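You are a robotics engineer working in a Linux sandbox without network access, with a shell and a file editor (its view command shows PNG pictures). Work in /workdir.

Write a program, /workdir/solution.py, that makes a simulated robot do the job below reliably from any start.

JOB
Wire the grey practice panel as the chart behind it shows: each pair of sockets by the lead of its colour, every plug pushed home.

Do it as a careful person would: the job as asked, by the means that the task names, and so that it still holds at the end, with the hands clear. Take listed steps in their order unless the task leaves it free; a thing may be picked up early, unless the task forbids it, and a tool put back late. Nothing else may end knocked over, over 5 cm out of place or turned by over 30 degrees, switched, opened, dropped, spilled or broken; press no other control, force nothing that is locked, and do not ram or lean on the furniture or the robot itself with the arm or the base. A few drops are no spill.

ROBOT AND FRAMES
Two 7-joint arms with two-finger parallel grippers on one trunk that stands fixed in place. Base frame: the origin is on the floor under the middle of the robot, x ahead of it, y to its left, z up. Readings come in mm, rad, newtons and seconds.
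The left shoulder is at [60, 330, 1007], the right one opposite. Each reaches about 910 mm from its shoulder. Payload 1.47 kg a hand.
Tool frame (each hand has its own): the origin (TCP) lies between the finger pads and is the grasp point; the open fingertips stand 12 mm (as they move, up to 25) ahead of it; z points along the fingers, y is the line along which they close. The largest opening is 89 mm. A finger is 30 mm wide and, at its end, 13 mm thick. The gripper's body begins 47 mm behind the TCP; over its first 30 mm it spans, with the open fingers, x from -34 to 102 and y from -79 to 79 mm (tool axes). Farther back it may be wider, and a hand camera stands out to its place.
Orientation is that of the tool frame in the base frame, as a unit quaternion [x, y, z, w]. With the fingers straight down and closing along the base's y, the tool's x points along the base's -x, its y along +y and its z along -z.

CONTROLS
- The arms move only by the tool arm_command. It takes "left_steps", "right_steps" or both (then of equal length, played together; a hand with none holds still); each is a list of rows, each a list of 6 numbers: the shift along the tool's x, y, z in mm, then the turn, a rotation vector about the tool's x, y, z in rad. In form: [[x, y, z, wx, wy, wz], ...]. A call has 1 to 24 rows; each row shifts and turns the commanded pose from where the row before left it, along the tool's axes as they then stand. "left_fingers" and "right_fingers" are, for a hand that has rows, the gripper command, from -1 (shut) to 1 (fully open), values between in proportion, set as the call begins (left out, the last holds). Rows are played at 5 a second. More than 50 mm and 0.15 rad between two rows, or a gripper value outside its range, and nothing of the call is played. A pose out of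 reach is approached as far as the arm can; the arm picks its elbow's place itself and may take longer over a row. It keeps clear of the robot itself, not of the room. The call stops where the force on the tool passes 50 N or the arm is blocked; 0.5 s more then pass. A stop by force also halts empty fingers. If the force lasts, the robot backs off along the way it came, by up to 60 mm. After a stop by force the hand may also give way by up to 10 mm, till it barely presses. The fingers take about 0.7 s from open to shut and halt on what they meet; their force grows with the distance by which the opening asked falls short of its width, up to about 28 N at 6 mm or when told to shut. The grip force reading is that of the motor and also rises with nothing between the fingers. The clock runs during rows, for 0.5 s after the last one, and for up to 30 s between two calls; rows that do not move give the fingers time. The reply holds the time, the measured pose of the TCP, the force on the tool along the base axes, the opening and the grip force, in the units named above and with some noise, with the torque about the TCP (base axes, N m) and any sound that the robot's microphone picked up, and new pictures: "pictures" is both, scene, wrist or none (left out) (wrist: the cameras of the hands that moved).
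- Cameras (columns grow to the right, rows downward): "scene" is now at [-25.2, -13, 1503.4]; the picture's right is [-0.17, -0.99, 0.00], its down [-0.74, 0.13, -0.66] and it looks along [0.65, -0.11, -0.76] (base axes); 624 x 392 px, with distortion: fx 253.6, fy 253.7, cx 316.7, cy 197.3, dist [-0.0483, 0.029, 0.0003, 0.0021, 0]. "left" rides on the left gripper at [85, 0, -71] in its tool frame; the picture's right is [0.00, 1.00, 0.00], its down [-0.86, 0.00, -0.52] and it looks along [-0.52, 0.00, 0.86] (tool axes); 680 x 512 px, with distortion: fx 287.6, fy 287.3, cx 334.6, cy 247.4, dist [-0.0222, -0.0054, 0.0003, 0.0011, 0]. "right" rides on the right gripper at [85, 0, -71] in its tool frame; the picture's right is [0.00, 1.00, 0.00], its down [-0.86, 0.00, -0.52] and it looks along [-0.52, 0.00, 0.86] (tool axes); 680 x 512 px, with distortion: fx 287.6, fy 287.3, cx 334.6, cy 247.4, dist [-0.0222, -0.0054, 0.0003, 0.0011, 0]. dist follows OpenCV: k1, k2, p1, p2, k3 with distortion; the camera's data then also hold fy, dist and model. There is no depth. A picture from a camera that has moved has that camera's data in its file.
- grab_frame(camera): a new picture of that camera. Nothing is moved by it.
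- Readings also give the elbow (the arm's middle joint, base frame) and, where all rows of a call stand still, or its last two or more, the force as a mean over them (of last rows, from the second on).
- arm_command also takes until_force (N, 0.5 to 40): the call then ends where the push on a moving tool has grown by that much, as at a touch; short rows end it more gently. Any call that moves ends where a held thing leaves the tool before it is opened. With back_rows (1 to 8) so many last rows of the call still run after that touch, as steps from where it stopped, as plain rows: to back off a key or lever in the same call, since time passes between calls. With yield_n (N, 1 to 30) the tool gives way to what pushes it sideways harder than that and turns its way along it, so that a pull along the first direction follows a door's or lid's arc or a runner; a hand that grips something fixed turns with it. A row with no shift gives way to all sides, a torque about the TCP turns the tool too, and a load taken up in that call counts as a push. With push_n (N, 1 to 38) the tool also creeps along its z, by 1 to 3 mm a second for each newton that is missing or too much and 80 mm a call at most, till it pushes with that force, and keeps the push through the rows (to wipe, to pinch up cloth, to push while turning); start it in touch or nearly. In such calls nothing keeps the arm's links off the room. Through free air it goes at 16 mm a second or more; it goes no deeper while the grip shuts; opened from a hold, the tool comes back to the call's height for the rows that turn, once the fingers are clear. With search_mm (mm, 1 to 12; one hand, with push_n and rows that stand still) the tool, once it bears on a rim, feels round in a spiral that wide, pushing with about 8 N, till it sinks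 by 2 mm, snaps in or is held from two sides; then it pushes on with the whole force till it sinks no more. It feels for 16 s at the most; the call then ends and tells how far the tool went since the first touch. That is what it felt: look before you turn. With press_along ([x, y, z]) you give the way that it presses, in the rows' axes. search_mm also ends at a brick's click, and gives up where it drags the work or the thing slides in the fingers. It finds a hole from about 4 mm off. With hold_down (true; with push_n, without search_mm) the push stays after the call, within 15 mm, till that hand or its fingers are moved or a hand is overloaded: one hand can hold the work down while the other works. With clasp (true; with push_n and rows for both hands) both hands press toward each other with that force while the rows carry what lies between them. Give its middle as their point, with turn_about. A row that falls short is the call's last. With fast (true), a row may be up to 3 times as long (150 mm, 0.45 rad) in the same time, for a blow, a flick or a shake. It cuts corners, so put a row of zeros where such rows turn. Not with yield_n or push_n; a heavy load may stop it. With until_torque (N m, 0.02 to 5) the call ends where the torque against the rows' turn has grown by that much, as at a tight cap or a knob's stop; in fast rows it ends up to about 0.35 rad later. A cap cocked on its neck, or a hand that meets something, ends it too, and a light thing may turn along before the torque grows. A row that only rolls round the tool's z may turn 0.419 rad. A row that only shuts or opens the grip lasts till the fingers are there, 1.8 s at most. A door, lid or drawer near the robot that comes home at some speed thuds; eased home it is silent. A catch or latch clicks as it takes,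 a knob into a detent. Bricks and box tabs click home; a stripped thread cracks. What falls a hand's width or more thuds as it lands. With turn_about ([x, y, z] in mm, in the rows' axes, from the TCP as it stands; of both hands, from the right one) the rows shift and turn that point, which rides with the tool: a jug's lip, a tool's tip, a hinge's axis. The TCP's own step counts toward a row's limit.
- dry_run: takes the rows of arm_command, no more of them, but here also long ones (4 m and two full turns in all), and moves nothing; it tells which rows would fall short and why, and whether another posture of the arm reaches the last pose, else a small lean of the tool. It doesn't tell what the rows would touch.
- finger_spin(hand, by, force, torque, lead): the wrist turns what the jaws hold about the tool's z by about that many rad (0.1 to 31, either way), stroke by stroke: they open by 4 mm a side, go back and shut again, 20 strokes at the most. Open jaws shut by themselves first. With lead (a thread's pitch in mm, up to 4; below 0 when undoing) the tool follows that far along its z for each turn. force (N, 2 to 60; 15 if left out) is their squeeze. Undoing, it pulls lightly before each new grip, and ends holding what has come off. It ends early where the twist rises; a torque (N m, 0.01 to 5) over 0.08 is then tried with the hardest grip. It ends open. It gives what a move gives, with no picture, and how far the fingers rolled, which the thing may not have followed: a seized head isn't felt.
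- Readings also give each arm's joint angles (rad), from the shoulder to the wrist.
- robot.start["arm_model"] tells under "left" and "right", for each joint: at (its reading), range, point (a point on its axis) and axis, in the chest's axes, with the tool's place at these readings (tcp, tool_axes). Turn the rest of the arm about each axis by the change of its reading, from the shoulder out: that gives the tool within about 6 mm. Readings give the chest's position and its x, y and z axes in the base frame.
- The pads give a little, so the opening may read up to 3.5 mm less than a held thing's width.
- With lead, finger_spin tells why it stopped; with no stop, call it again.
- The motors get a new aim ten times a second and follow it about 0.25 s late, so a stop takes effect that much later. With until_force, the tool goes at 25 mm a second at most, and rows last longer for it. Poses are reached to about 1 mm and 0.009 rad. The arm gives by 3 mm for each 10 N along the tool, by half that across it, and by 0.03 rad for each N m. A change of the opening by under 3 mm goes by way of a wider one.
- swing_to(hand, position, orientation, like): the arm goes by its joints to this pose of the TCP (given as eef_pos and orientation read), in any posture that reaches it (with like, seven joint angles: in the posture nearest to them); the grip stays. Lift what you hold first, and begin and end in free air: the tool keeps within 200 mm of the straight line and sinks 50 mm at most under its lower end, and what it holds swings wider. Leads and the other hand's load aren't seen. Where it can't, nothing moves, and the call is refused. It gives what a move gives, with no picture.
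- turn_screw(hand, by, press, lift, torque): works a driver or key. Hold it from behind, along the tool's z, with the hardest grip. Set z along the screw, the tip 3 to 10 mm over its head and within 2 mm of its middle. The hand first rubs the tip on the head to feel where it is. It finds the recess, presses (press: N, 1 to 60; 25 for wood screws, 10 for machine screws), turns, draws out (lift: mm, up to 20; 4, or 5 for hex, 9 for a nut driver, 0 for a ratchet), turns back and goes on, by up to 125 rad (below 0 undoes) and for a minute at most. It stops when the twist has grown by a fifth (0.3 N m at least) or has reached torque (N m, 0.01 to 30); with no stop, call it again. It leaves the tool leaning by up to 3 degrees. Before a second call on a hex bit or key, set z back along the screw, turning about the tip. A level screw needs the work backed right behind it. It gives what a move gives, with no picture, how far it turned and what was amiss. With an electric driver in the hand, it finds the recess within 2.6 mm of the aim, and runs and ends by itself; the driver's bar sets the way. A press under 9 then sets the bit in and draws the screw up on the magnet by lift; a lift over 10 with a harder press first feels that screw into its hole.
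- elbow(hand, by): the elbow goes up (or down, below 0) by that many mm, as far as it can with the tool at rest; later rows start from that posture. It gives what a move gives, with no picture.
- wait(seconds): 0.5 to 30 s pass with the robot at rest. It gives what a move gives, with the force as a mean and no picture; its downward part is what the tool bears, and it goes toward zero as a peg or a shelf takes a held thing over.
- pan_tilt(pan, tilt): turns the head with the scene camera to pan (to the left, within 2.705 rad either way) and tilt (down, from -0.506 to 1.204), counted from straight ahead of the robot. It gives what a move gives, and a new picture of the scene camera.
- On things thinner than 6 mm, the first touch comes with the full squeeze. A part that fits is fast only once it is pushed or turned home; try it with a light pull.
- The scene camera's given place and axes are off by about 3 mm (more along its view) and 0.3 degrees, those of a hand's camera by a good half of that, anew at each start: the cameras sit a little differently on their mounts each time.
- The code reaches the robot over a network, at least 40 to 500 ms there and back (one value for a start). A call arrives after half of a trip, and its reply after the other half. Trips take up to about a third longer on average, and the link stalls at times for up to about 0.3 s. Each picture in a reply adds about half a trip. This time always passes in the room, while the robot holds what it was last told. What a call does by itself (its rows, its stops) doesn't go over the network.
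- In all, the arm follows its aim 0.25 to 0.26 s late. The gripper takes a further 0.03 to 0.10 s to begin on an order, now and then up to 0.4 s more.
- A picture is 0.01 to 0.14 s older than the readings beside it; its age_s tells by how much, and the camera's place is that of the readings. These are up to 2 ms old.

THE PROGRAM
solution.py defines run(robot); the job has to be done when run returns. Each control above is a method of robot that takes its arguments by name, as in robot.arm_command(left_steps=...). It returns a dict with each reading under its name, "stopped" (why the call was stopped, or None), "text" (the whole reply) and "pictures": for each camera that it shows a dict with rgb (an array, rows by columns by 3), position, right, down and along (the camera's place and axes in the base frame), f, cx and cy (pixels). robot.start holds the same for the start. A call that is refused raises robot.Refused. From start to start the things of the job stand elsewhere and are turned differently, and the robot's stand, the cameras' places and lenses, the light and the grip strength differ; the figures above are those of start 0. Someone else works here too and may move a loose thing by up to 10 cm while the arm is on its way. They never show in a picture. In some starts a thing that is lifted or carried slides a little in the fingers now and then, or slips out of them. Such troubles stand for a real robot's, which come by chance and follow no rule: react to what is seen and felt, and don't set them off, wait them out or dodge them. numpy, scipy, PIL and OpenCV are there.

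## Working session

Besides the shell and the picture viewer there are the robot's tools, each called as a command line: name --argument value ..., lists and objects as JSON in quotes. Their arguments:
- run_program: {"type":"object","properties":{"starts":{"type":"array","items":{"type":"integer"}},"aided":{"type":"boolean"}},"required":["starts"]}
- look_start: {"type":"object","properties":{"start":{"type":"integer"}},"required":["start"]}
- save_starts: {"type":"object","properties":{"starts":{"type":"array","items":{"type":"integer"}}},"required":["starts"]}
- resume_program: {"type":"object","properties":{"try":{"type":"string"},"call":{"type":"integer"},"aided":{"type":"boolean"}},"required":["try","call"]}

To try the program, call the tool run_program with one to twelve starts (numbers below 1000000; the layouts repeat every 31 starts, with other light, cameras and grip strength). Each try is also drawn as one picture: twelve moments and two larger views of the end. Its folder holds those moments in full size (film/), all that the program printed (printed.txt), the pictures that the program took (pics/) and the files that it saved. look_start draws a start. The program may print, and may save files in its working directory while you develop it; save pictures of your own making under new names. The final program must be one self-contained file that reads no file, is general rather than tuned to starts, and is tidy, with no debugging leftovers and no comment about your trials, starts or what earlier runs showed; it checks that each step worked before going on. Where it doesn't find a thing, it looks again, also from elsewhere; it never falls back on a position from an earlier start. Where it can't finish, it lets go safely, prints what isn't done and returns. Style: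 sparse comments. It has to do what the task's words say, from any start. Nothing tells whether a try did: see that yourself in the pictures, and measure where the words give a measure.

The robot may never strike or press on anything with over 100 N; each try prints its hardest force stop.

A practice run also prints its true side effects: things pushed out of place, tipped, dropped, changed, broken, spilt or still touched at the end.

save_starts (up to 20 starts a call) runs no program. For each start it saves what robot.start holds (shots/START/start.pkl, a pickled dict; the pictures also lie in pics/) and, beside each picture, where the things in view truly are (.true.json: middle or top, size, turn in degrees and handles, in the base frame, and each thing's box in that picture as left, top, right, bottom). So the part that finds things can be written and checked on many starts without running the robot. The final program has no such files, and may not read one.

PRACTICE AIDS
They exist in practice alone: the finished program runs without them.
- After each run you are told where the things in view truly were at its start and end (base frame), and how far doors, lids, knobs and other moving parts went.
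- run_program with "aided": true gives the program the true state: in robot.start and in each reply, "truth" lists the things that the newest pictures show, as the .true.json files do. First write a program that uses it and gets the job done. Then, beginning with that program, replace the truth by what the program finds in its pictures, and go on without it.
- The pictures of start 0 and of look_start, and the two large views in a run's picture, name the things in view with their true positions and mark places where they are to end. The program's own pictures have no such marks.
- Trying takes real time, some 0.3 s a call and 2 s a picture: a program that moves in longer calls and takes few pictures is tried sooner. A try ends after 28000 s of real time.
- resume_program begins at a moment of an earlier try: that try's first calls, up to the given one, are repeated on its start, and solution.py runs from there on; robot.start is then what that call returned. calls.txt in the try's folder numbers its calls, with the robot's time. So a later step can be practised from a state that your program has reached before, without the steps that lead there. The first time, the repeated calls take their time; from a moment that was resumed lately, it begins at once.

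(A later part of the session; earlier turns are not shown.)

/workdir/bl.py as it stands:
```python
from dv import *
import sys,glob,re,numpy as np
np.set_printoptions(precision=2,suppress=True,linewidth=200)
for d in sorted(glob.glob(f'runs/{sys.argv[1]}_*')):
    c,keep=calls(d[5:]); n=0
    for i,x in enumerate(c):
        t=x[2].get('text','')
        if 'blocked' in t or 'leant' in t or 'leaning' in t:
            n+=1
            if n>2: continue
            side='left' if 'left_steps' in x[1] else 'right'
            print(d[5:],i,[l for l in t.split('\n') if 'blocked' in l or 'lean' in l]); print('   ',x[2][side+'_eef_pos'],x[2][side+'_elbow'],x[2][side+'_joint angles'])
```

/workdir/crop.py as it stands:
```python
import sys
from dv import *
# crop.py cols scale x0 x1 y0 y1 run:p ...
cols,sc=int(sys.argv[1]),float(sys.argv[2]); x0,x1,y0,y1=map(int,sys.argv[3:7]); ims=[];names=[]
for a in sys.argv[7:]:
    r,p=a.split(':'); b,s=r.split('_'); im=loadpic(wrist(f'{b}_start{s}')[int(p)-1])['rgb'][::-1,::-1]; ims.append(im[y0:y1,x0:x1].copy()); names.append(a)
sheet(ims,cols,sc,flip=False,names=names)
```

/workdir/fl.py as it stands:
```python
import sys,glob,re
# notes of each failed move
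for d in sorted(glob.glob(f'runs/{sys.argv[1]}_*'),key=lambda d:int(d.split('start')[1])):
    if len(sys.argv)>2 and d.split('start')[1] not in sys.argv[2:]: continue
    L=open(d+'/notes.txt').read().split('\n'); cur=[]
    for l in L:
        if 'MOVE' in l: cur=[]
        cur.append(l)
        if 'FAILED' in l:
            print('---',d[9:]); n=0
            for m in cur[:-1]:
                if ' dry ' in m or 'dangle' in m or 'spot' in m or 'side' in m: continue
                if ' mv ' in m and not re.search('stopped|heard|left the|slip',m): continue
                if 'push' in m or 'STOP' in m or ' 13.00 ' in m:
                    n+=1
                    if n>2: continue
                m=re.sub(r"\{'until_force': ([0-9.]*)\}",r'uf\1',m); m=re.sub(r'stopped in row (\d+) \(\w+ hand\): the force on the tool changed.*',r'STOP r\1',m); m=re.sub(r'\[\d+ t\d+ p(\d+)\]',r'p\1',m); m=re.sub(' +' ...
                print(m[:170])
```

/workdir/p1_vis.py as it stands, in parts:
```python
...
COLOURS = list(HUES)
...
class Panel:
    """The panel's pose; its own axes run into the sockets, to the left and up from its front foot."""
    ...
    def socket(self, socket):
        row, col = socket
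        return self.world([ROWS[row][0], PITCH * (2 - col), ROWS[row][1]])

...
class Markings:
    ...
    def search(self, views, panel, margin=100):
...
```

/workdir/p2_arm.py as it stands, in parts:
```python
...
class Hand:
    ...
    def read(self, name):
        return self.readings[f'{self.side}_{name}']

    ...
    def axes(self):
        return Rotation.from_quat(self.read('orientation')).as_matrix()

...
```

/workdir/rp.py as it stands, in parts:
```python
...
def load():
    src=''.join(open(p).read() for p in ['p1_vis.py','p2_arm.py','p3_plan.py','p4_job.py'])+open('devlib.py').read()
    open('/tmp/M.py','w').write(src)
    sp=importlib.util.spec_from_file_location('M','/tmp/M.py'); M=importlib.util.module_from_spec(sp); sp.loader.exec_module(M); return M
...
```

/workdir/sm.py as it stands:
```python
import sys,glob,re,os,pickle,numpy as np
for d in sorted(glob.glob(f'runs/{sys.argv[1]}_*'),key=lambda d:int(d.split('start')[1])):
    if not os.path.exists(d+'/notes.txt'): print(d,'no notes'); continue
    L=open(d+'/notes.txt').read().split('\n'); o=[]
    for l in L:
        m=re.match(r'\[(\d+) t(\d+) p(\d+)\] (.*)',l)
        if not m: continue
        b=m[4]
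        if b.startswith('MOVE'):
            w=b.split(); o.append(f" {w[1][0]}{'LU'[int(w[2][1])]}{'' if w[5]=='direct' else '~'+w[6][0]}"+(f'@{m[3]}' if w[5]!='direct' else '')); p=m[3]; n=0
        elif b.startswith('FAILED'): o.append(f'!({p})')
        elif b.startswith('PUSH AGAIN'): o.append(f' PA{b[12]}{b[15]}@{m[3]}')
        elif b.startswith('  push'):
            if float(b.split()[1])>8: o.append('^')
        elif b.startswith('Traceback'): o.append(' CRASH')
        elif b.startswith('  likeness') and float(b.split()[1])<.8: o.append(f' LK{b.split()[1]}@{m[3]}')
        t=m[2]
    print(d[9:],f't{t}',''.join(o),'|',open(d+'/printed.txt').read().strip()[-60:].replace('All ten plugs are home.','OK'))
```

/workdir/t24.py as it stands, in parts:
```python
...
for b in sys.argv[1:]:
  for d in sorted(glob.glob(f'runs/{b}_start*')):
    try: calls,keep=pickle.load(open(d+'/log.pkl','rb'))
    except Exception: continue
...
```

run_program --starts '[34,62,40,53,54,55,56,57,58,59,61,65]' --aided true

```text
start 34: the program ran to its end; ended at 1039 s after 374 calls; force stops 0; side effects: none; picture: runs/020_start34/film.png
truly, at the start (base frame, mm): blue lead middle [439.0, 113.0, 743.0]; blue plug middle [533.0, 80.0, 746.0], turned -120.0 degrees; blue plug middle [516.0, 49.0, 746.0], turned -120.0 degrees; red lead middle [388.0, -37.0, 743.0]; red plug middle [489.0, -32.0, 746.0], turned -97.0 degrees; red plug middle [484.0, -66.0, 746.0], turned -97.0 degrees; yellow lead middle [374.0, -152.0, 744.0]; yellow plug middle [470.0, -110.0, 746.0], turned -77.0 degrees; yellow plug middle [468.0, -145.0, 746.0], turned -70.0 degrees; orange lead middle [379.0, -201.0, 744.0]; orange plug middle [473.0, -190.0, 746.0], turned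 -94.0 degrees; orange plug middle [482.0, -215.0, 746.0], turned -90.0 degrees; green lead middle [349.0, -308.0, 743.0]; green plug middle [440.0, -266.0, 746.0], turned -75.0 degrees; green plug middle [449.0, -300.0, 746.0], turned -75.0 degrees; brass spacer middle [378.0, 215.0, 749.0], turned -90.0 degrees
truly, at the end (base frame, mm): blue lead middle [534.0, -257.0, 795.0]; blue plug middle [644.0, -228.0, 836.0], turned -91.0 degrees; blue plug middle [578.0, -294.0, 770.0], turned -91.0 degrees; red lead middle [540.0, -114.0, 781.0]; red plug middle [644.0, -162.0, 836.0], turned 90.0 degrees; red plug middle [580.0, -30.0, 770.0], turned -91.0 degrees; yellow lead middle [546.0, -206.0, 785.0]; yellow plug middle [580.0, -96.0, 770.0], turned -90.0 degrees; yellow plug middle [643.0, -294.0, 836.0], turned -91.0 degrees; orange lead middle [547.0, -118.0, 793.0]; orange plug middle [579.0, -227.0, 770.0], turned -91.0 degrees; orange plug middle [645.0, -30.0, 836.0], turned 90.0 degrees; green lead middle [541.0, -131.0, 794.0]; green plug middle [645.0, -96.0, 836.0], turned -91.0 degrees; green plug middle [579.0, -162.0, 770.0], turned -90.0 degrees; camera foot middle [418.0, 385.0, 773.0], turned -90.0 degrees
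All ten plugs are home.

start 62: the program ran to its end; ended at 1203 s after 502 calls; force stops 0; side effects: none; picture: runs/020_start62/film.png
truly, at the start (base frame, mm): blue lead middle [466.0, 16.0, 744.0]; blue plug middle [545.0, 75.0, 746.0], turned -64.0 degrees; blue plug middle [562.0, 45.0, 747.0], turned -62.0 degrees; red lead middle [470.0, -10.0, 744.0]; red plug middle [567.0, -32.0, 746.0], turned -112.0 degrees; red plug middle [555.0, -64.0, 746.0], turned -112.0 degrees; yellow lead middle [459.0, -153.0, 743.0]; yellow plug middle [551.0, -116.0, 746.0], turned -78.0 degrees; yellow plug middle [558.0, -150.0, 746.0], turned -78.0 degrees; orange lead middle [462.0, -224.0, 743.0]; orange plug middle [556.0, -190.0, 746.0], turned -80.0 degrees; orange plug middle [562.0, -224.0, 746.0], turned -80.0 degrees; green lead middle [455.0, -329.0, 743.0]; green plug middle [552.0, -305.0, 746.0], turned -87.0 degrees; green plug middle [554.0, -340.0, 746.0], turned -87.0 degrees; brass spacer middle [428.0, 215.0, 749.0], turned -90.0 degrees
truly, at the end (base frame, mm): blue lead middle [586.0, -256.0, 794.0]; blue plug middle [692.0, -218.0, 836.0], turned -90.0 degrees; blue plug middle [627.0, -285.0, 770.0], turned -90.0 degrees; red lead middle [586.0, -106.0, 781.0]; red plug middle [691.0, -152.0, 836.0], turned 90.0 degrees; red plug middle [626.0, -21.0, 770.0], turned -90.0 degrees; yellow lead middle [595.0, -198.0, 781.0]; yellow plug middle [626.0, -87.0, 770.0], turned -89.0 degrees; yellow plug middle [692.0, -284.0, 836.0], turned -90.0 degrees; orange lead middle [593.0, -108.0, 792.0]; orange plug middle [627.0, -219.0, 770.0], turned -90.0 degrees; orange plug middle [691.0, -20.0, 836.0], turned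 89.0 degrees; green lead middle [614.0, -123.0, 813.0]; green plug middle [691.0, -86.0, 836.0], turned -90.0 degrees; green plug middle [626.0, -153.0, 770.0], turned -90.0 degrees; camera foot middle [468.0, 385.0, 773.0], turned -90.0 degrees
All ten plugs are home.

start 40: the program ran to its end; ended at 1026 s after 369 calls; force stops 0; side effects: none; picture: runs/020_start40/film.png
truly, at the start (base frame, mm): blue lead middle [429.0, 177.0, 743.0]; blue plug middle [526.0, 156.0, 746.0], turned -112.0 degrees; blue plug middle [513.0, 124.0, 746.0], turned -112.0 degrees; red lead middle [413.0, -2.0, 743.0]; red plug middle [510.0, 27.0, 746.0], turned -83.0 degrees; red plug middle [514.0, -8.0, 746.0], turned -83.0 degrees; yellow lead middle [384.0, -91.0, 743.0]; yellow plug middle [479.0, -58.0, 746.0], turned -81.0 degrees; yellow plug middle [484.0, -93.0, 746.0], turned -81.0 degrees; orange lead middle [373.0, -205.0, 743.0]; orange plug middle [451.0, -142.0, 746.0], turned -62.0 degrees; orange plug middle [468.0, -173.0, 747.0], turned -62.0 degrees; green lead middle [421.0, -234.0, 744.0]; green plug middle [517.0, -260.0, 746.0], turned -117.0 degrees; green plug middle [502.0, -291.0, 746.0], turned -116.0 degrees; brass spacer middle [378.0, 265.0, 749.0], turned -90.0 degrees
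truly, at the end (base frame, mm): blue lead middle [527.0, -201.0, 794.0]; blue plug middle [629.0, -164.0, 836.0], turned -88.0 degrees; blue plug middle [566.0, -231.0, 770.0], turned -89.0 degrees; red lead middle [526.0, -55.0, 788.0]; red plug middle [628.0, -98.0, 836.0], turned 91.0 degrees; red plug middle [560.0, 33.0, 770.0], turned -89.0 degrees; yellow lead middle [551.0, -149.0, 781.0]; yellow plug middle [631.0, -229.0, 836.0], turned -89.0 degrees; yellow plug middle [561.0, -33.0, 770.0], turned -88.0 degrees; orange lead middle [525.0, -54.0, 787.0]; orange plug middle [625.0, 34.0, 836.0], turned -88.0 degrees; orange plug middle [564.0, -165.0, 770.0], turned -89.0 degrees; green lead middle [510.0, -41.0, 804.0]; green plug middle [563.0, -99.0, 770.0], turned -89.0 degrees; green plug middle [626.0, -32.0, 836.0], turned 91.0 degrees; brass spacer middle [378.0, 320.0, 749.0], turned -90.0 degrees
All ten plugs are home.

start 53: the program ran to its end; ended at 1034 s after 450 calls; force stops 0; side effects: none; picture: runs/020_start53/film.png
truly, at the start (base frame, mm): blue lead middle [443.0, 138.0, 743.0]; blue plug middle [542.0, 138.0, 746.0], turned -100.0 degrees; blue plug middle [536.0, 103.0, 746.0], turned -100.0 degrees; red lead middle [436.0, 11.0, 743.0]; red plug middle [535.0, 26.0, 746.0], turned -92.0 degrees; red plug middle [534.0, -9.0, 746.0], turned -92.0 degrees; yellow lead middle [439.0, -59.0, 743.0]; yellow plug middle [539.0, -51.0, 746.0], turned -96.0 degrees; yellow plug middle [535.0, -86.0, 746.0], turned -96.0 degrees; orange lead middle [464.0, -159.0, 743.0]; orange plug middle [558.0, -123.0, 746.0], turned -80.0 degrees; orange plug middle [564.0, -158.0, 746.0], turned -80.0 degrees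; green lead middle [436.0, -245.0, 743.0]; green plug middle [531.0, -215.0, 746.0], turned -83.0 degrees; green plug middle [536.0, -249.0, 746.0], turned -83.0 degrees; brass spacer middle [428.0, 265.0, 749.0], turned -90.0 degrees
truly, at the end (base frame, mm): blue lead middle [568.0, -154.0, 793.0]; blue plug middle [675.0, -127.0, 836.0], turned -94.0 degrees; blue plug middle [605.0, -188.0, 770.0], turned -94.0 degrees; red lead middle [581.0, -9.0, 776.0]; red plug middle [679.0, -61.0, 836.0], turned 86.0 degrees; red plug middle [624.0, 75.0, 770.0], turned -94.0 degrees; yellow lead middle [583.0, -100.0, 783.0]; yellow plug middle [670.0, -193.0, 836.0], turned 86.0 degrees; yellow plug middle [619.0, 9.0, 770.0], turned -94.0 degrees; orange lead middle [583.0, -12.0, 788.0]; orange plug middle [610.0, -122.0, 770.0], turned 86.0 degrees; orange plug middle [689.0, 70.0, 836.0], turned 86.0 degrees; green lead middle [568.0, 4.0, 811.0]; green plug middle [615.0, -57.0, 770.0], turned -94.0 degrees; green plug middle [684.0, 4.0, 836.0], turned 86.0 degrees; brass spacer middle [428.0, 320.0, 749.0], turned -90.0 degrees
All ten plugs are home.

start 54: the program ran to its end; ended at 905 s after 329 calls; force stops 0; side effects: none; picture: runs/020_start54/film.png
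truly, at the start (base frame, mm): blue lead middle [477.0, 101.0, 743.0]; blue plug middle [577.0, 109.0, 746.0], turned -95.0 degrees; blue plug middle [574.0, 74.0, 746.0], turned -95.0 degrees; red lead middle [469.0, 31.0, 743.0]; red plug middle [559.0, -14.0, 746.0], turned -126.0 degrees; red plug middle [539.0, -42.0, 746.0], turned -126.0 degrees; yellow lead middle [462.0, -112.0, 743.0]; yellow plug middle [561.0, -105.0, 746.0], turned -96.0 degrees; yellow plug middle [558.0, -139.0, 746.0], turned -96.0 degrees; orange lead middle [412.0, -207.0, 743.0]; orange plug middle [512.0, -195.0, 746.0], turned -93.0 degrees; orange plug middle [510.0, -230.0, 746.0], turned -93.0 degrees; green lead middle [448.0, -338.0, 743.0]; green plug middle [536.0, -290.0, 746.0], turned -72.0 degrees; green plug middle [547.0, -324.0, 746.0], turned -72.0 degrees; brass spacer middle [428.0, 215.0, 749.0], turned -90.0 degrees
truly, at the end (base frame, mm): blue lead middle [574.0, -223.0, 794.0]; blue plug middle [681.0, -194.0, 836.0], turned -91.0 degrees; blue plug middle [615.0, -260.0, 770.0], turned -91.0 degrees; red lead middle [579.0, -79.0, 781.0]; red plug middle [682.0, -128.0, 836.0], turned 89.0 degrees; red plug middle [619.0, 4.0, 770.0], turned -91.0 degrees; yellow lead middle [584.0, -172.0, 782.0]; yellow plug middle [618.0, -62.0, 770.0], turned -90.0 degrees; yellow plug middle [680.0, -260.0, 836.0], turned -91.0 degrees; orange lead middle [584.0, -84.0, 792.0]; orange plug middle [616.0, -193.0, 770.0], turned -91.0 degrees; orange plug middle [684.0, 4.0, 836.0], turned 89.0 degrees; green lead middle [612.0, -100.0, 811.0]; green plug middle [617.0, -128.0, 770.0], turned -91.0 degrees; green plug middle [683.0, -62.0, 836.0], turned 89.0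 degrees; camera foot middle [468.0, 385.0, 773.0], turned -90.0 degrees
All ten plugs are home.

start 55: the program ran to its end; ended at 911 s after 353 calls; force stops 0; side effects: none; picture: runs/020_start55/film.png
truly, at the start (base frame, mm): blue lead middle [420.0, 338.0, 743.0]; blue plug middle [516.0, 309.0, 746.0], turned -117.0 degrees; blue plug middle [500.0, 278.0, 746.0], turned -117.0 degrees; red lead middle [411.0, 205.0, 743.0]; red plug middle [510.0, 187.0, 746.0], turned -110.0 degrees; red plug middle [497.0, 155.0, 746.0], turned -110.0 degrees; yellow lead middle [412.0, 89.0, 743.0]; yellow plug middle [512.0, 100.0, 746.0], turned -94.0 degrees; yellow plug middle [509.0, 65.0, 746.0], turned -94.0 degrees; orange lead middle [402.0, 16.0, 743.0]; orange plug middle [501.0, 27.0, 746.0], turned -94.0 degrees; orange plug middle [499.0, -8.0, 746.0], turned -94.0 degrees; green lead middle [524.0, -181.0, 743.0]; green plug middle [616.0, -140.0, 746.0], turned -76.0 degrees; green plug middle [624.0, -174.0, 746.0], turned -76.0 degrees; brass spacer middle [378.0, 415.0, 749.0], turned -90.0 degrees
truly, at the end (base frame, mm): blue lead middle [529.0, 26.0, 798.0]; blue plug middle [570.0, -44.0, 770.0], turned -91.0 degrees; blue plug middle [636.0, 21.0, 836.0], turned 89.0 degrees; red lead middle [532.0, 140.0, 776.0]; red plug middle [574.0, 220.0, 770.0], turned -91.0 degrees; red plug middle [637.0, 87.0, 836.0], turned -91.0 degrees; yellow lead middle [539.0, 44.0, 782.0]; yellow plug middle [573.0, 154.0, 770.0], turned -90.0 degrees; yellow plug middle [635.0, -45.0, 836.0], turned -91.0 degrees; orange lead middle [536.0, 134.0, 786.0]; orange plug middle [639.0, 219.0, 836.0], turned -91.0 degrees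; orange plug middle [571.0, 22.0, 770.0], turned -91.0 degrees; green lead middle [549.0, 93.0, 816.0]; green plug middle [638.0, 153.0, 836.0], turned 89.0 degrees; green plug middle [572.0, 88.0, 770.0], turned -91.0 degrees; brass spacer middle [378.0, 415.0, 749.0], turned -90.0 degrees
All ten plugs are home.

start 56: the program ran to its end; ended at 903 s after 382 calls; force stops 0; side effects: none; picture: runs/020_start56/film.png
truly, at the start (base frame, mm): blue lead middle [461.0, 157.0, 743.0]; blue plug middle [558.0, 180.0, 746.0], turned -87.0 degrees; blue plug middle [560.0, 145.0, 746.0], turned -87.0 degrees; red lead middle [418.0, -11.0, 744.0]; red plug middle [507.0, 35.0, 746.0], turned -70.0 degrees; red plug middle [516.0, 1.0, 746.0], turned -73.0 degrees; yellow lead middle [419.0, -62.0, 743.0]; yellow plug middle [518.0, -62.0, 746.0], turned -99.0 degrees; yellow plug middle [512.0, -97.0, 746.0], turned -101.0 degrees; orange lead middle [396.0, -156.0, 743.0]; orange plug middle [496.0, -147.0, 746.0], turned -95.0 degrees; orange plug middle [493.0, -181.0, 746.0], turned -95.0 degrees; green lead middle [421.0, -286.0, 743.0]; green plug middle [519.0, -265.0, 746.0], turned -88.0 degrees; green plug middle [520.0, -300.0, 746.0], turned -88.0 degrees; brass spacer middle [378.0, 265.0, 749.0], turned -90.0 degrees
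truly, at the end (base frame, mm): blue lead middle [520.0, -162.0, 794.0]; blue plug middle [627.0, -136.0, 836.0], turned -94.0 degrees; blue plug middle [558.0, -197.0, 770.0], turned -94.0 degrees; red lead middle [539.0, -18.0, 773.0]; red plug middle [632.0, -70.0, 836.0], turned 86.0 degrees; red plug middle [576.0, 66.0, 770.0], turned -94.0 degrees; yellow lead middle [536.0, -109.0, 782.0]; yellow plug middle [622.0, -201.0, 836.0], turned 86.0 degrees; yellow plug middle [572.0, 1.0, 770.0], turned -94.0 degrees; orange lead middle [532.0, -18.0, 789.0]; orange plug middle [641.0, 62.0, 836.0], turned -94.0 degrees; orange plug middle [562.0, -131.0, 770.0], turned -94.0 degrees; green lead middle [522.0, -4.0, 811.0]; green plug middle [567.0, -65.0, 770.0], turned -94.0 degrees; green plug middle [637.0, -4.0, 836.0], turned 86.0 degrees; brass spacer middle [378.0, 320.0, 749.0], turned -90.0 degrees
All ten plugs are home.

start 57: the program ran to its end; ended at 957 s after 423 calls; force stops 0; side effects: none; picture: runs/020_start57/film.png
truly, at the start (base frame, mm): blue lead middle [446.0, 169.0, 743.0]; blue plug middle [545.0, 163.0, 746.0], turned -103.0 degrees; blue plug middle [537.0, 129.0, 746.0], turned -103.0 degrees; red lead middle [431.0, 102.0, 743.0]; red plug middle [529.0, 82.0, 746.0], turned -112.0 degrees; red plug middle [517.0, 49.0, 746.0], turned -112.0 degrees; yellow lead middle [427.0, -1.0, 743.0]; yellow plug middle [527.0, -9.0, 746.0], turned -105.0 degrees; yellow plug middle [518.0, -43.0, 746.0], turned -105.0 degrees; orange lead middle [451.0, -106.0, 743.0]; orange plug middle [549.0, -86.0, 746.0], turned -88.0 degrees; orange plug middle [550.0, -121.0, 746.0], turned -88.0 degrees;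 green lead middle [462.0, -175.0, 743.0]; green plug middle [562.0, -172.0, 746.0], turned -99.0 degrees; green plug middle [557.0, -207.0, 746.0], turned -99.0 degrees; brass spacer middle [428.0, 315.0, 749.0], turned -90.0 degrees
truly, at the end (base frame, mm): blue lead middle [585.0, -43.0, 782.0]; blue plug middle [682.0, -47.0, 836.0], turned -93.0 degrees; blue plug middle [615.0, -110.0, 770.0], turned -92.0 degrees; red lead middle [592.0, 56.0, 782.0]; red plug middle [684.0, 19.0, 836.0], turned 88.0 degrees; red plug middle [624.0, 153.0, 770.0], turned -92.0 degrees; yellow lead middle [580.0, -21.0, 789.0]; yellow plug middle [622.0, 87.0, 770.0], turned -92.0 degrees; yellow plug middle [679.0, -113.0, 836.0], turned -92.0 degrees; orange lead middle [585.0, 68.0, 785.0]; orange plug middle [689.0, 151.0, 836.0], turned -92.0 degrees; orange plug middle [617.0, -44.0, 770.0], turned -93.0 degrees; green lead middle [586.0, 30.0, 826.0]; green plug middle [687.0, 85.0, 836.0], turned 88.0 degrees; green plug middle [619.0, 22.0, 770.0], turned -92.0 degrees; brass spacer middle [428.0, 370.0, 749.0], turned -90.0 degrees
All ten plugs are home.

start 58: the program ran to its end; ended at 942 s after 343 calls; force stops 0; side effects: none; picture: runs/020_start58/film.png
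truly, at the start (base frame, mm): blue lead middle [437.0, 79.0, 743.0]; blue plug middle [524.0, 126.0, 746.0], turned -71.0 degrees; blue plug middle [535.0, 93.0, 746.0], turned -71.0 degrees; red lead middle [401.0, -76.0, 743.0]; red plug middle [486.0, -22.0, 746.0], turned -67.0 degrees; red plug middle [499.0, -55.0, 746.0], turned -67.0 degrees; yellow lead middle [397.0, -136.0, 743.0]; yellow plug middle [491.0, -101.0, 746.0], turned -79.0 degrees; yellow plug middle [497.0, -135.0, 746.0], turned -79.0 degrees; orange lead middle [356.0, -191.0, 743.0]; orange plug middle [455.0, -182.0, 746.0], turned -95.0 degrees; orange plug middle [452.0, -217.0, 746.0], turned -95.0 degrees; green lead middle [479.0, -361.0, 743.0]; green plug middle [578.0, -342.0, 746.0], turned -89.0 degrees; green plug middle [578.0, -377.0, 746.0], turned -89.0 degrees; brass spacer middle [378.0, 215.0, 749.0], turned -90.0 degrees
truly, at the end (base frame, mm): blue lead middle [511.0, -219.0, 794.0]; blue plug middle [618.0, -197.0, 836.0], turned -95.0 degrees; blue plug middle [548.0, -257.0, 770.0], turned -95.0 degrees; red lead middle [526.0, -87.0, 780.0]; red plug middle [570.0, 6.0, 770.0], turned -95.0 degrees; red plug middle [624.0, -131.0, 836.0], turned -95.0 degrees; yellow lead middle [527.0, -168.0, 781.0]; yellow plug middle [612.0, -262.0, 836.0], turned 85.0 degrees; yellow plug middle [565.0, -60.0, 770.0], turned -95.0 degrees; orange lead middle [528.0, -78.0, 784.0]; orange plug middle [635.0, 1.0, 836.0], turned -95.0 degrees; orange plug middle [553.0, -191.0, 770.0], turned -95.0 degrees; green lead middle [514.0, -61.0, 786.0]; green plug middle [629.0, -65.0, 836.0], turned -95.0 degrees; green plug middle [559.0, -125.0, 770.0], turned -95.0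 degrees; camera foot middle [418.0, 385.0, 773.0], turned -90.0 degrees
All ten plugs are home.

start 59: the program ran to its end; ended at 985 s after 395 calls; force stops 0; side effects: none; picture: runs/020_start59/film.png
truly, at the start (base frame, mm): blue lead middle [463.0, 111.0, 743.0]; blue plug middle [562.0, 97.0, 746.0], turned -108.0 degrees; blue plug middle [551.0, 64.0, 746.0], turned -108.0 degrees; red lead middle [444.0, -65.0, 743.0]; red plug middle [538.0, -32.0, 746.0], turned -80.0 degrees; red plug middle [544.0, -66.0, 746.0], turned -82.0 degrees; yellow lead middle [459.0, -114.0, 743.0]; yellow plug middle [560.0, -108.0, 746.0], turned -96.0 degrees; yellow plug middle [554.0, -142.0, 746.0], turned -97.0 degrees; orange lead middle [458.0, -205.0, 743.0]; orange plug middle [558.0, -197.0, 746.0], turned -96.0 degrees; orange plug middle [554.0, -231.0, 746.0], turned -96.0 degrees; green lead middle [514.0, -330.0, 743.0]; green plug middle [601.0, -281.0, 746.0], turned -71.0 degrees; green plug middle [612.0, -314.0, 746.0], turned -71.0 degrees
truly, at the end (base frame, mm): blue lead middle [561.0, -157.0, 817.0]; blue plug middle [604.0, -195.0, 770.0], turned -92.0 degrees; blue plug middle [671.0, -131.0, 836.0], turned 88.0 degrees; red lead middle [579.0, -18.0, 775.0]; red plug middle [673.0, -65.0, 836.0], turned 88.0 degrees; red plug middle [612.0, 69.0, 770.0], turned -92.0 degrees; yellow lead middle [570.0, -106.0, 787.0]; yellow plug middle [610.0, 3.0, 770.0], turned -91.0 degrees; yellow plug middle [669.0, -197.0, 836.0], turned -92.0 degrees; orange lead middle [571.0, -17.0, 788.0]; orange plug middle [677.0, 67.0, 836.0], turned -92.0 degrees; orange plug middle [606.0, -129.0, 770.0], turned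 -92.0 degrees; green lead middle [561.0, -1.0, 806.0]; green plug middle [608.0, -63.0, 770.0], turned -92.0 degrees; green plug middle [675.0, 1.0, 836.0], turned 88.0 degrees; camera foot middle [468.0, 385.0, 773.0], turned -90.0 degrees
All ten plugs are home.

start 61: the program ran to its end; ended at 1386 s after 604 calls; force stops 0; side effects: none; picture: runs/020_start61/film.png
truly, at the start (base frame, mm): blue lead middle [458.0, 204.0, 743.0]; blue plug middle [556.0, 186.0, 746.0], turned -111.0 degrees; blue plug middle [544.0, 153.0, 746.0], turned -111.0 degrees; red lead middle [436.0, 70.0, 743.0]; red plug middle [535.0, 80.0, 746.0], turned -94.0 degrees; red plug middle [533.0, 45.0, 746.0], turned -94.0 degrees; yellow lead middle [444.0, -48.0, 743.0]; yellow plug middle [535.0, -7.0, 746.0], turned -76.0 degrees; yellow plug middle [544.0, -41.0, 746.0], turned -76.0 degrees; orange lead middle [444.0, -107.0, 743.0]; orange plug middle [540.0, -80.0, 746.0], turned -84.0 degrees; orange plug middle [544.0, -115.0, 746.0], turned -84.0 degrees; green lead middle [429.0, -164.0, 743.0]; green plug middle [528.0, -178.0, 746.0], turned -109.0 degrees; green plug middle [517.0, -211.0, 746.0], turned -109.0 degrees; brass spacer middle [428.0, 315.0, 749.0], turned -90.0 degrees
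truly, at the end (base frame, mm): blue lead middle [571.0, -114.0, 792.0]; blue plug middle [674.0, -75.0, 836.0], turned -87.0 degrees; blue plug middle [614.0, -145.0, 770.0], turned -86.0 degrees; red lead middle [595.0, 29.0, 796.0]; red plug middle [670.0, -9.0, 836.0], turned 94.0 degrees; red plug middle [597.0, 118.0, 770.0], turned -86.0 degrees; yellow lead middle [611.0, -52.0, 785.0]; yellow plug middle [679.0, -140.0, 836.0], turned -88.0 degrees; yellow plug middle [601.0, 53.0, 770.0], turned -86.0 degrees; orange lead middle [567.0, 30.0, 783.0]; orange plug middle [661.0, 123.0, 836.0], turned -86.0 degrees; orange plug middle [607.0, -79.0, 770.0], turned -87.0 degrees; green lead middle [551.0, 44.0, 783.0]; green plug middle [666.0, 57.0, 836.0], turned -86.0 degrees; green plug middle [602.0, -13.0, 770.0], turned -87.0 degrees; brass spacer middle [428.0, 370.0, 749.0], turned -90.0 degrees
Stopped: not every plug would go home. Not done: orange in lower socket 4, green in lower socket 3.

start 65: the program ran to its end; ended at 902 s after 361 calls; force stops 0; side effects: none; picture: runs/020_start65/film.png
truly, at the start (base frame, mm): blue lead middle [439.0, 113.0, 743.0]; blue plug middle [533.0, 80.0, 746.0], turned -120.0 degrees; blue plug middle [516.0, 49.0, 746.0], turned -120.0 degrees; red lead middle [388.0, -37.0, 743.0]; red plug middle [489.0, -32.0, 746.0], turned -97.0 degrees; red plug middle [484.0, -66.0, 746.0], turned -97.0 degrees; yellow lead middle [374.0, -152.0, 744.0]; yellow plug middle [470.0, -110.0, 746.0], turned -77.0 degrees; yellow plug middle [468.0, -145.0, 746.0], turned -70.0 degrees; orange lead middle [379.0, -201.0, 744.0]; orange plug middle [473.0, -190.0, 746.0], turned -94.0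 degrees; orange plug middle [482.0, -215.0, 746.0], turned -90.0 degrees; green lead middle [349.0, -308.0, 743.0]; green plug middle [440.0, -266.0, 746.0], turned -75.0 degrees; green plug middle [449.0, -300.0, 746.0], turned -75.0 degrees; track bed middle [428.0, -555.0, 779.0], turned -90.0 degrees
truly, at the end (base frame, mm): blue lead middle [537.0, -230.0, 788.0]; blue plug middle [578.0, -294.0, 770.0], turned -91.0 degrees; blue plug middle [644.0, -228.0, 836.0], turned 89.0 degrees; red lead middle [538.0, -107.0, 775.0]; red plug middle [580.0, -30.0, 770.0], turned -90.0 degrees; red plug middle [644.0, -162.0, 836.0], turned -91.0 degrees; yellow lead middle [545.0, -206.0, 787.0]; yellow plug middle [580.0, -96.0, 770.0], turned -90.0 degrees; yellow plug middle [643.0, -294.0, 836.0], turned -91.0 degrees; orange lead middle [547.0, -117.0, 790.0]; orange plug middle [579.0, -228.0, 770.0], turned -91.0 degrees; orange plug middle [645.0, -30.0, 836.0], turned 90.0 degrees; green lead middle [565.0, -105.0, 805.0]; green plug middle [579.0, -162.0, 770.0], turned -91.0 degrees; green plug middle [645.0, -96.0, 836.0], turned 89.0 degrees; camera foot middle [418.0, 385.0, 773.0], turned -90.0 degrees
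All ten plugs are home.
```

```bash
cd /workdir && python3 sm.py 020 | cut -c1-330; python3 bl.py 020; python3 fl.py 020 | cut -c1-200 | head -30; grep -E 'MOVE|PUSH AGAIN|  push ' runs/020_start61/notes.txt | cut -c1-130 | head -50
```

```text
start34 t1039  yL yU~p@18 yU rL rU oL oU gL gU bL bU | OK
start40 t1026  yL yU~p@18 yU rL rU oL oU gL gU bL~p@57 bL bU | OK
start53 t1034  rL rU yL yU oL~p@33 oL~c@37!(37) oL~c@42!(42) oL oU bL bU gL~p@66 gL gU | OK
start54 t905  yL yU rL rU oL oU LK0.75@43 gL gU bL bU | OK
start55 t911  yL yU rL rU oL oU bL bU gL gU PA04@63 | OK
start56 t903  rL rU yL yU oL oU gL gU bL~p@54 bL bU | OK
start57 t956  bL bU~p@18 bU!(22) PA13@28 rL rU oL oU yL!(51) yL yU gL gU | OK
start58 t942  yL yU rL rU oL oU gL gU bL bU | OK
start59 t985  rL rU yL yU bL bU~p@38 bU oL oU gL gU^^^ | OK
start61 t1386  yL yU~p@18 yU rL rU oL PA03@45 PA03@48 PA03@51 PA03@54 oU oL!(62) gL~p@66 gL PA02@78 PA02@81 PA02@84 PA02@87 gU bL~p@95 bL bU CRASH | Not done: orange in lower socket 4, green in lower socket 3.
start62 t1203  yL yU rL rU oL oU~p@38 oU~p@42 oU^^^^^^!(46) oU gL LK0.79@72 gU~c@72!(72) gU bL bU | OK
start65 t902  yL yU~p@18 yU rL rU oL oU gL gU bL bU | OK
--- start53
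p37 MOVE orange (0, 3) right shift cable 1.64 [-215.9 -60.8 4. ] yaw 5 []
p38 closer [ 7.7 16.5 -1.7] turn -29.77 pitch 0.00 cost 0.12 0.13 entry [0. 0. 0.] exit [0. 0. 1.] z 765.30 None
p39 closer [ 1.5 -0.8 0.2] turn 0.10 pitch 0.00 cost 0.13 0.12 entry [0. 0. 0.] exit [0. 0. 1.] z 765.30 None
p39 mv r [418. -85.6 765.3] -25 err [1.7 0.7 3.5] -0.1 F [-0.8 0.9 2. ] w 19.70 uf4.0 STOP r3
p39 width 0.00
--- start53
p42 MOVE orange (0, 3) right shift cable 1.72 [-223.1 -32.7 2. ] yaw -27 []
p43 closer [ 0.2 -0.2 -0.1] turn 0.07 pitch 0.00 cost 0.18 0.22 entry [0. 0. 0.] exit [0. 0. 1.] z 765.30 None
p43 mv r [403.4 -72.8 765.3] -27 err [-0. -1.5 1.1] 0.0 F [-0.9 0.7 1.6] w 19.80 uf4.0 STOP r4
p43 width 1.00
--- start57
p22 MOVE blue (1, 3) right direct plug 1.77 [-186.6 -244.4 6.5] yaw -55 []
p23 closer [-0.3 0.2 0. ] turn -0.36 pitch 0.00 cost 1.42 1.42 entry [ 0. 0. 10.6] exit [ 0. 0. 11.6] z 768.80 0.65
p23 width 12.20
p24 hold [-1.9 1.2 -1.2] rims 160 [-0.2 0.1 0. ]
p24 mv r [686.9 -47. 863.4] -2 err [-16.7 1.4 -1.4] -0.1 F [-1.8 -0.1 0. ] w 12.20 13.00 STOP r13
p24 push 4.75 [18.3 0.8 -1.4]
p25 hold [-1.9 0.9 0. ] rims 146 [-0.3 0.2 0. ]
--- start57
p51 MOVE yellow (0, 1) right direct plug 0.17 [-118.4 -57.2 6.5] yaw -7 [(-172, -35), (-127, -149), (-136, 39)]
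p52 closer [-0.2 0.2 0. ] turn 0.21 pitch 0.00 cost 0.00 0.00 entry [0. 0. 0.] exit [-15. -0. 1.] z 766.00 0.81
p52 mv r [511.2 -33.8 766. ] -7 err [0.4 0.2 8. ] -0.1 F [-0.3 -0.1 -0.6] w 20.40 uf4.0 STOP r2
--- start61
p62 MOVE orange (0, 3) right direct plug 0.61 [-22. -65.9 30.4] yaw 5 []
--- start62
p46 MOVE orange (1, 0) left direct plug 0.26 [-161.4 59. 6.5] yaw 55 []
p47 closer [-0.1 0.1 0. ] turn 0.06 pitch 0.00 cost 0.00 0.00 entry [0. 0. 0.] exit [0. 0. 1.] z 766.00 0.93
p47 width 12.90
p48 hold [-0.1 -0.4 7.3] rims 52 [0.3 0.1 0. ]
[31 t51 p13] MOVE yellow (0, 1) left direct plug 0.20 [-84.5 -25.    6.5] yaw 14 [(-172, -35), (-126, 220), (-137, 85)]
[57 t137 p15]   push 0.35 [22.7 -0.2 -0. ]
[67 t155 p18] MOVE yellow (1, 4) left shift plug 1.38 [-186.1  191.1    6.5] yaw 88 []
[91 t226 p22] MOVE yellow (1, 4) right direct plug 0.79 [-152.9  -19.9    8.5] yaw -59 []
[108 t268 p24]   push -0.65 [23.7 -0.2 -1.3]
[120 t293 p27] MOVE red (0, 0) left direct plug 0.09 [-89.3  64.8   6.5] yaw -4 [(-172, 85), (-127, -62), (-137, 107)]
[146 t368 p29]   push 1.08 [21.9 -0.1 -0.5]
[158 t395 p32] MOVE red (1, 2) right direct plug 0.31 [-188.6  -16.5    6.5] yaw -84 []
[175 t435 p34]   push 0.70 [22.3 -0.1 -0.9]
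[185 t449 p37] MOVE orange (0, 3) right direct plug 0.00 [-88.8 -98.    6.5] yaw 6 [(-172, -93), (-127, 148), (-136, -39)]
[210 t530 p39]   push 3.33 [19.7 -0.1 -0.1]
[215 t536 p40]   push 4.23 [ 0.5 -0.   0.3]
[220 t542 p41]   push 2.53 [ 0.6  0.6 -1.5]
[231 t561 p45] PUSH AGAIN (0, 3) 0.00 [0. 0. 0.]
[237 t576 p45]   push 2.11 [ 0.4 -0.1  0.3]
[246 t592 p48] PUSH AGAIN (0, 3) 0.00 [0. 0. 0.]
[254 t608 p48]   push 3.27 [ 0.1 -0.1  0.2]
[263 t625 p51] PUSH AGAIN (0, 3) 0.00 [0. 0. 0.]
[270 t642 p51]   push 1.08 [ 0.6 -0.2 -0.3]
[279 t658 p54] PUSH AGAIN (0, 3) 0.00 [0. 0. 0.]
[285 t674 p54]   push 1.10 [ 0.5  0.3 -0.4]
[297 t698 p57] MOVE orange (1, 0) left direct plug 0.24 [-183.7  107.3    6.5] yaw 98 []
[314 t738 p59]   push 0.17 [22.8 -0.1 -0.4]
[326 t761 p62] MOVE orange (0, 3) right direct plug 0.61 [-22.  -65.9  30.4] yaw 5 []
[344 t788 p66] MOVE green (0, 2) right shift plug 1.15 [-122.1 -188.4    6.5] yaw -20 []
[367 t845 p70] MOVE green (0, 2) left direct plug 0.17 [-151.5  -22.9    6.5] yaw 15 [(-173, -37), (-127, 214), (-137, 26)]
[391 t922 p72]   push 3.20 [19.8 -0.3 -0.4]
[396 t928 p73]   push 3.39 [ 0.1 -0.3  0.1]
[401 t935 p74]   push 3.31 [ 0.4 -0.   0.2]
[414 t960 p78] PUSH AGAIN (0, 2) 0.75 [-84.   0.   0.]
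[429 t995 p81] PUSH AGAIN (0, 2) 1.04 [-44.   0.   0.]
[435 t1012 p81]   push 4.25 [0.4 0.1 0.1]
[444 t1028 p84] PUSH AGAIN (0, 2) 0.14 [-12.  -0.   0.]
[452 t1046 p84]   push 1.73 [ 0.4  0.3 -0.2]
[461 t1063 p87] PUSH AGAIN (0, 2) 0.14 [-12.   0.   0.]
[469 t1080 p87]   push 1.36 [ 0.3  0.1 -1.3]
[484 t1108 p90] MOVE green (1, 1) left direct plug 0.26 [-178.6  151.7    6.5] yaw 93 []
[500 t1145 p92]   push 0.49 [22.5  0.1 -0.6]
[516 t1166 p95] MOVE blue (0, 4) left shift plug 1.15 [-71.3 174.9   6.5] yaw -20 []
[541 t1231 p99] MOVE blue (0, 4) right direct plug 0.08 [-151.8 -129.5    6.5] yaw -10 [(-173, -91), (-127, 83), (-137, -105)]
[565 t1302 p101]   push 0.49 [22.5 -0.1 -0.6]
[575 t1319 p104] MOVE blue (1, 3) right direct plug 0.57 [-184.4   43.6    6.5] yaw -262 []
[593 t1366 p106]   push 0.32 [22.7  0.2 -1.6]
```

```bash
cd /workdir && python3 crop.py 3 1.2 90 590 0 400 020_61:21 020_61:24 020_61:27 020_61:37 020_61:39 020_61:40 020_61:45 020_61:72 020_61:73
```

```text
(no output)
```

View /workdir/v/a.png

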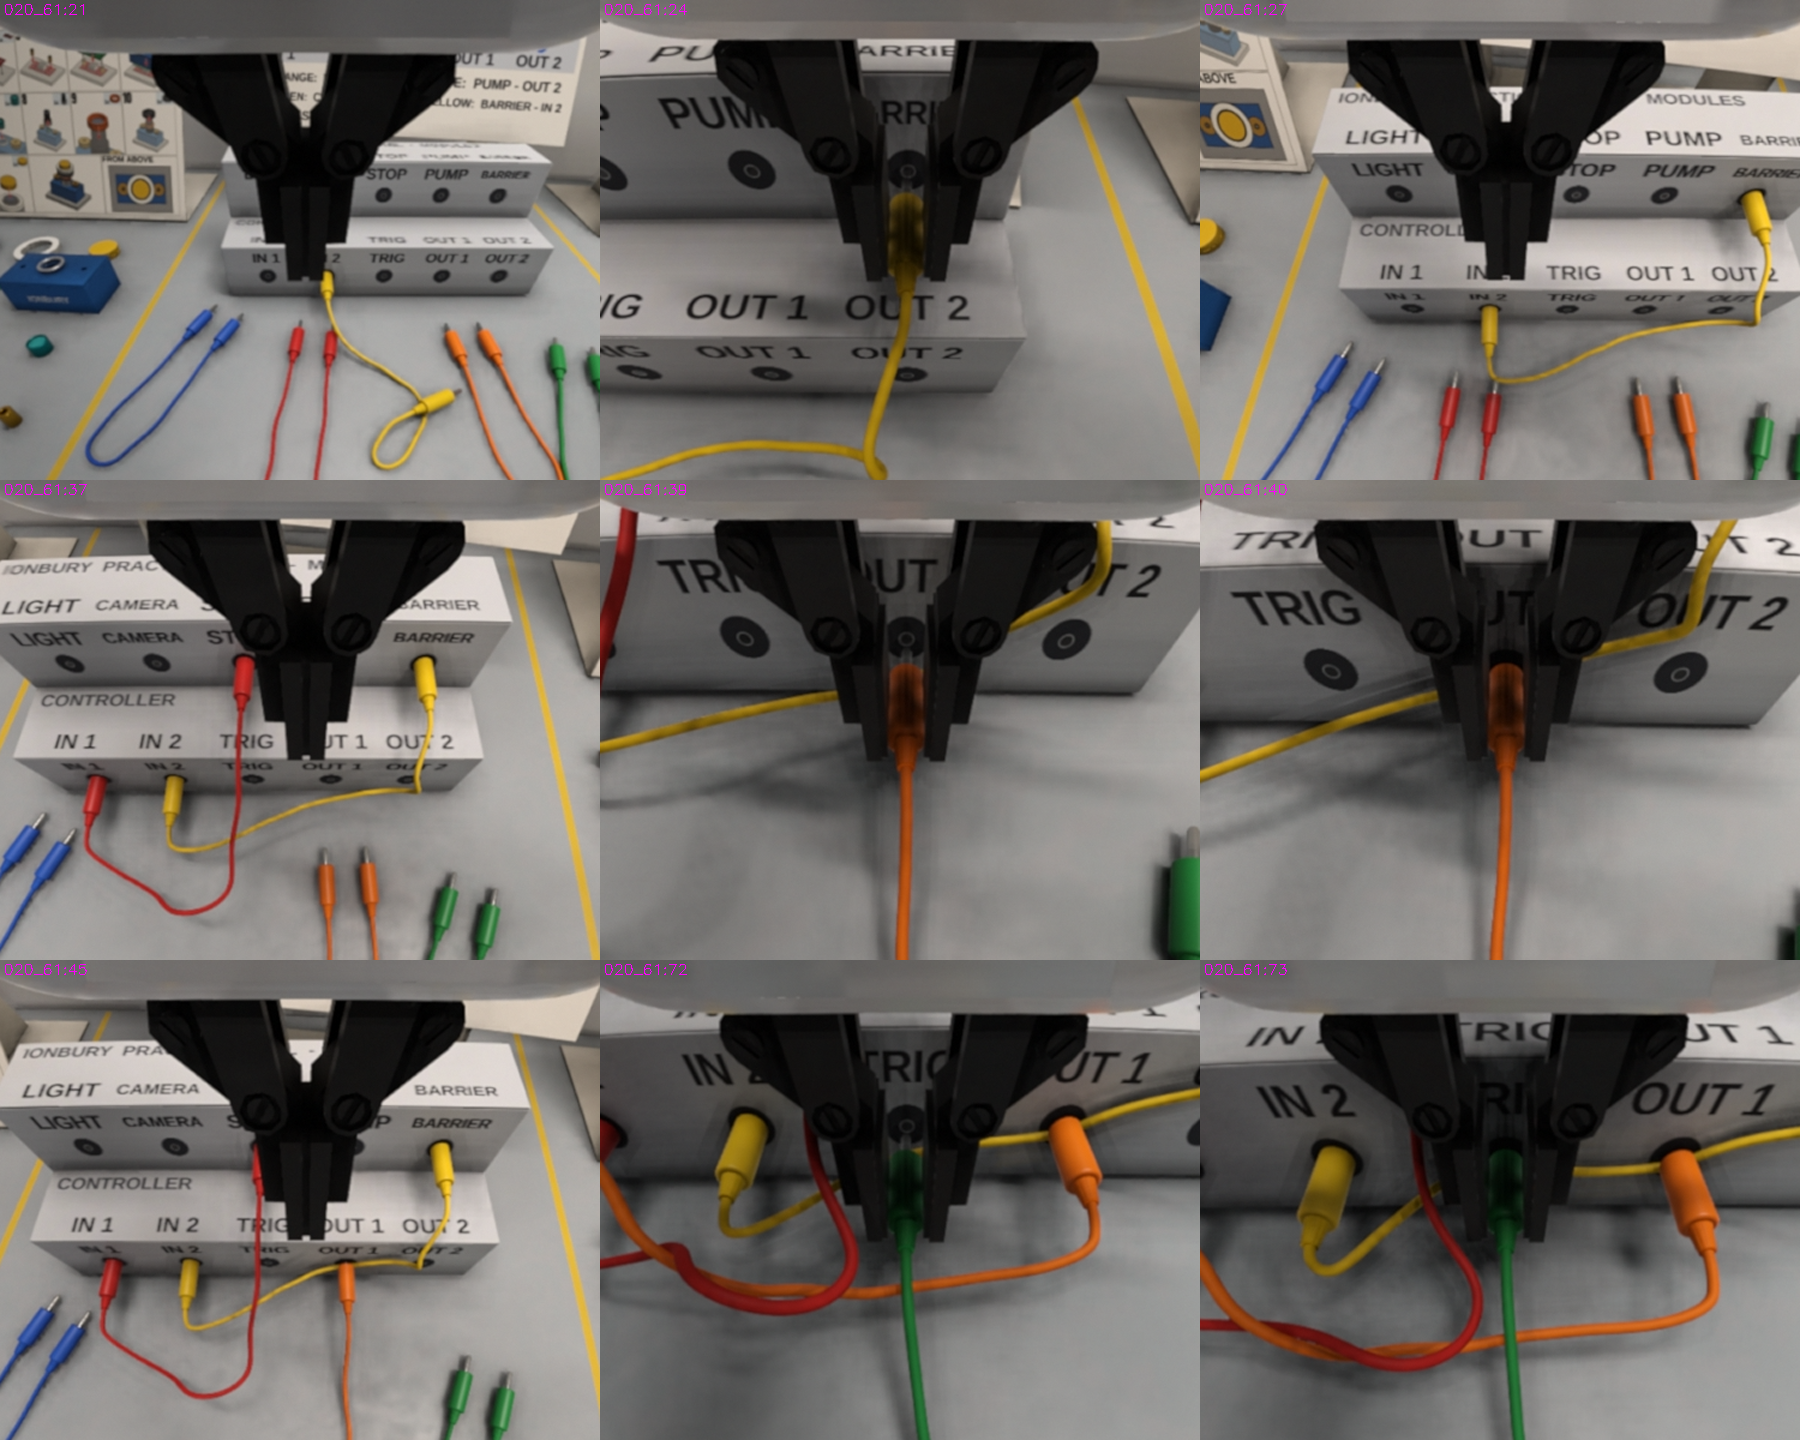

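```bash
cd /workdir && cat > t25.py <<'E'
import sys,glob,pickle,re,numpy as np
exec(open('p1_vis.py').read())
out=[]
for b in sys.argv[1:]:
  for d in sorted(glob.glob(f'runs/{b}_start*')):
    calls,keep=pickle.load(open(d+'/log.pkl','rb'))
    notes=open(d+'/notes.txt').read().split('\n')
    scenes=[k for k in keep if k[0]=='scene']
    for i,l in enumerate(notes):
        m=re.match(r'\[(\d+) t\d+ p(\d+)\] MOVE (\w+) \((\d), (\d)\) \w+ direct',l)
        if not m: continue
        n=int(m.group(1)); row,col=int(m.group(4)),int(m.group(5)); k=COLOURS.index(m.group(3))
        sc=[s for s in scenes if s[1]<=n][-1][3]; panel=Panel(*sc['panel'])
        pushes=[]
        for l2 in notes[i+1:]:
            if 'SURVEY' in l2: break
            mm=re.search(r'  push (-?[\d.]+)',l2)
            if mm: pushes.append(float(mm.group(1)))
        for c,pts in sc['leads'].items():
            if c==k or not len(pts): continue
            q=(pts-panel.socket((row,col)))@panel.axes.T
            q=q[(np.abs(q[:,1])<9)&(q[:,0]>-36)&(q[:,0]<2)&(np.abs(q[:,2])<22)]
            if len(q)>=2: out.append((np.median(q[:,0]),np.median(q[:,2]),len(q),d[5:],m.group(2),m.group(3),row,col,COLOURS[c],pushes))
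for o in sorted(out,reverse=True): print('%.1f %.1f n%d'%o[:3],*o[3:])
E
python3 t25.py 016 019 020
```

```text
-3.2 20.5 n3 016_start49 53 green 0 2 red [13.97, 14.9, 16.6, 15.6, -0.44]
-4.8 13.9 n35 016_start35 33 orange 0 3 yellow [-0.26]
-22.9 14.6 n30 020_start61 37 orange 0 3 yellow [3.33, 4.23, 2.53]
-26.8 -2.5 n29 020_start61 70 green 0 2 yellow [3.2, 3.39, 3.31]
-28.1 20.4 n7 019_start52 62 green 0 2 red [0.21]
-28.9 2.0 n26 019_start34 58 green 0 2 yellow [2.94, 3.12, 1.69]
-29.3 18.2 n7 016_start43 53 green 0 2 red [13.9, 15.74, 15.4, 16.9, 0.26]
-29.5 2.0 n31 016_start34 55 green 0 2 yellow [3.34, 4.02, 3.28]
-29.5 19.9 n4 019_start47 63 green 0 2 red [-2.57]
-29.6 9.8 n33 016_start60 61 green 0 2 red [0.74]
-30.7 17.1 n11 020_start57 65 green 0 2 red [0.46]
-31.9 16.0 n24 019_start47 73 green 0 2 red [-0.17]
-33.3 20.3 n15 016_start50 57 green 0 2 red [5.28, 1.16]
-34.8 -13.7 n2 016_start35 44 green 0 2 yellow [0.25]
```

```bash
cd /workdir && sed -i 's/(q\[:,0\]>-36)&(q\[:,0\]<2)&(np.abs(q\[:,2\])<22)/(q[:,0]>-48)\&(q[:,0]<2)\&(q[:,2]>-20)\&(q[:,2]<45)\&(row==0)/' t25.py && python3 t25.py 016 019 020 | grep -v -E ' (green 0 2 red|blue 0 4)' | head -50; echo; python3 t25.py 016 019 020 | grep -E ' (blue 0 4)' | head
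```

```text
-4.8 13.9 n35 016_start35 33 orange 0 3 yellow [-0.26]
-22.9 14.6 n30 020_start61 37 orange 0 3 yellow [3.33, 4.23, 2.53]
-27.2 36.2 n31 019_start47 43 orange 0 3 yellow [-0.03]
-27.8 -2.5 n34 020_start61 70 green 0 2 yellow [3.2, 3.39, 3.31]
-30.1 39.6 n35 016_start60 37 orange 0 3 yellow [0.26]
-30.6 2.7 n34 016_start34 55 green 0 2 yellow [3.34, 4.02, 3.28]
-31.4 3.0 n31 019_start34 58 green 0 2 yellow [2.94, 3.12, 1.69]
-36.5 -14.0 n10 016_start35 44 green 0 2 yellow [0.25]
-41.4 -18.5 n14 016_start50 57 green 0 2 orange [5.28, 1.16]
-41.6 -6.6 n18 016_start60 61 green 0 2 yellow [0.74]
-41.8 -19.6 n5 016_start50 78 orange 0 3 yellow [1.24]
-42.5 -8.8 n21 020_start40 37 orange 0 3 yellow [-0.56]
-44.8 44.5 n11 016_start49 23 yellow 0 1 red [-0.35]
-45.9 -18.0 n2 016_start50 57 green 0 2 yellow [5.28, 1.16]
-46.8 -6.5 n10 020_start40 47 green 0 2 yellow [0.09]
-47.7 8.8 n5 019_start31 44 green 0 2 orange [0.88]
-47.8 -0.2 n3 019_start47 63 green 0 2 yellow [-2.57]

-0.5 40.0 n30 019_start47 53 blue 0 4 yellow [0.51]
-18.4 40.2 n20 020_start40 61 blue 0 4 yellow [-0.17]
```

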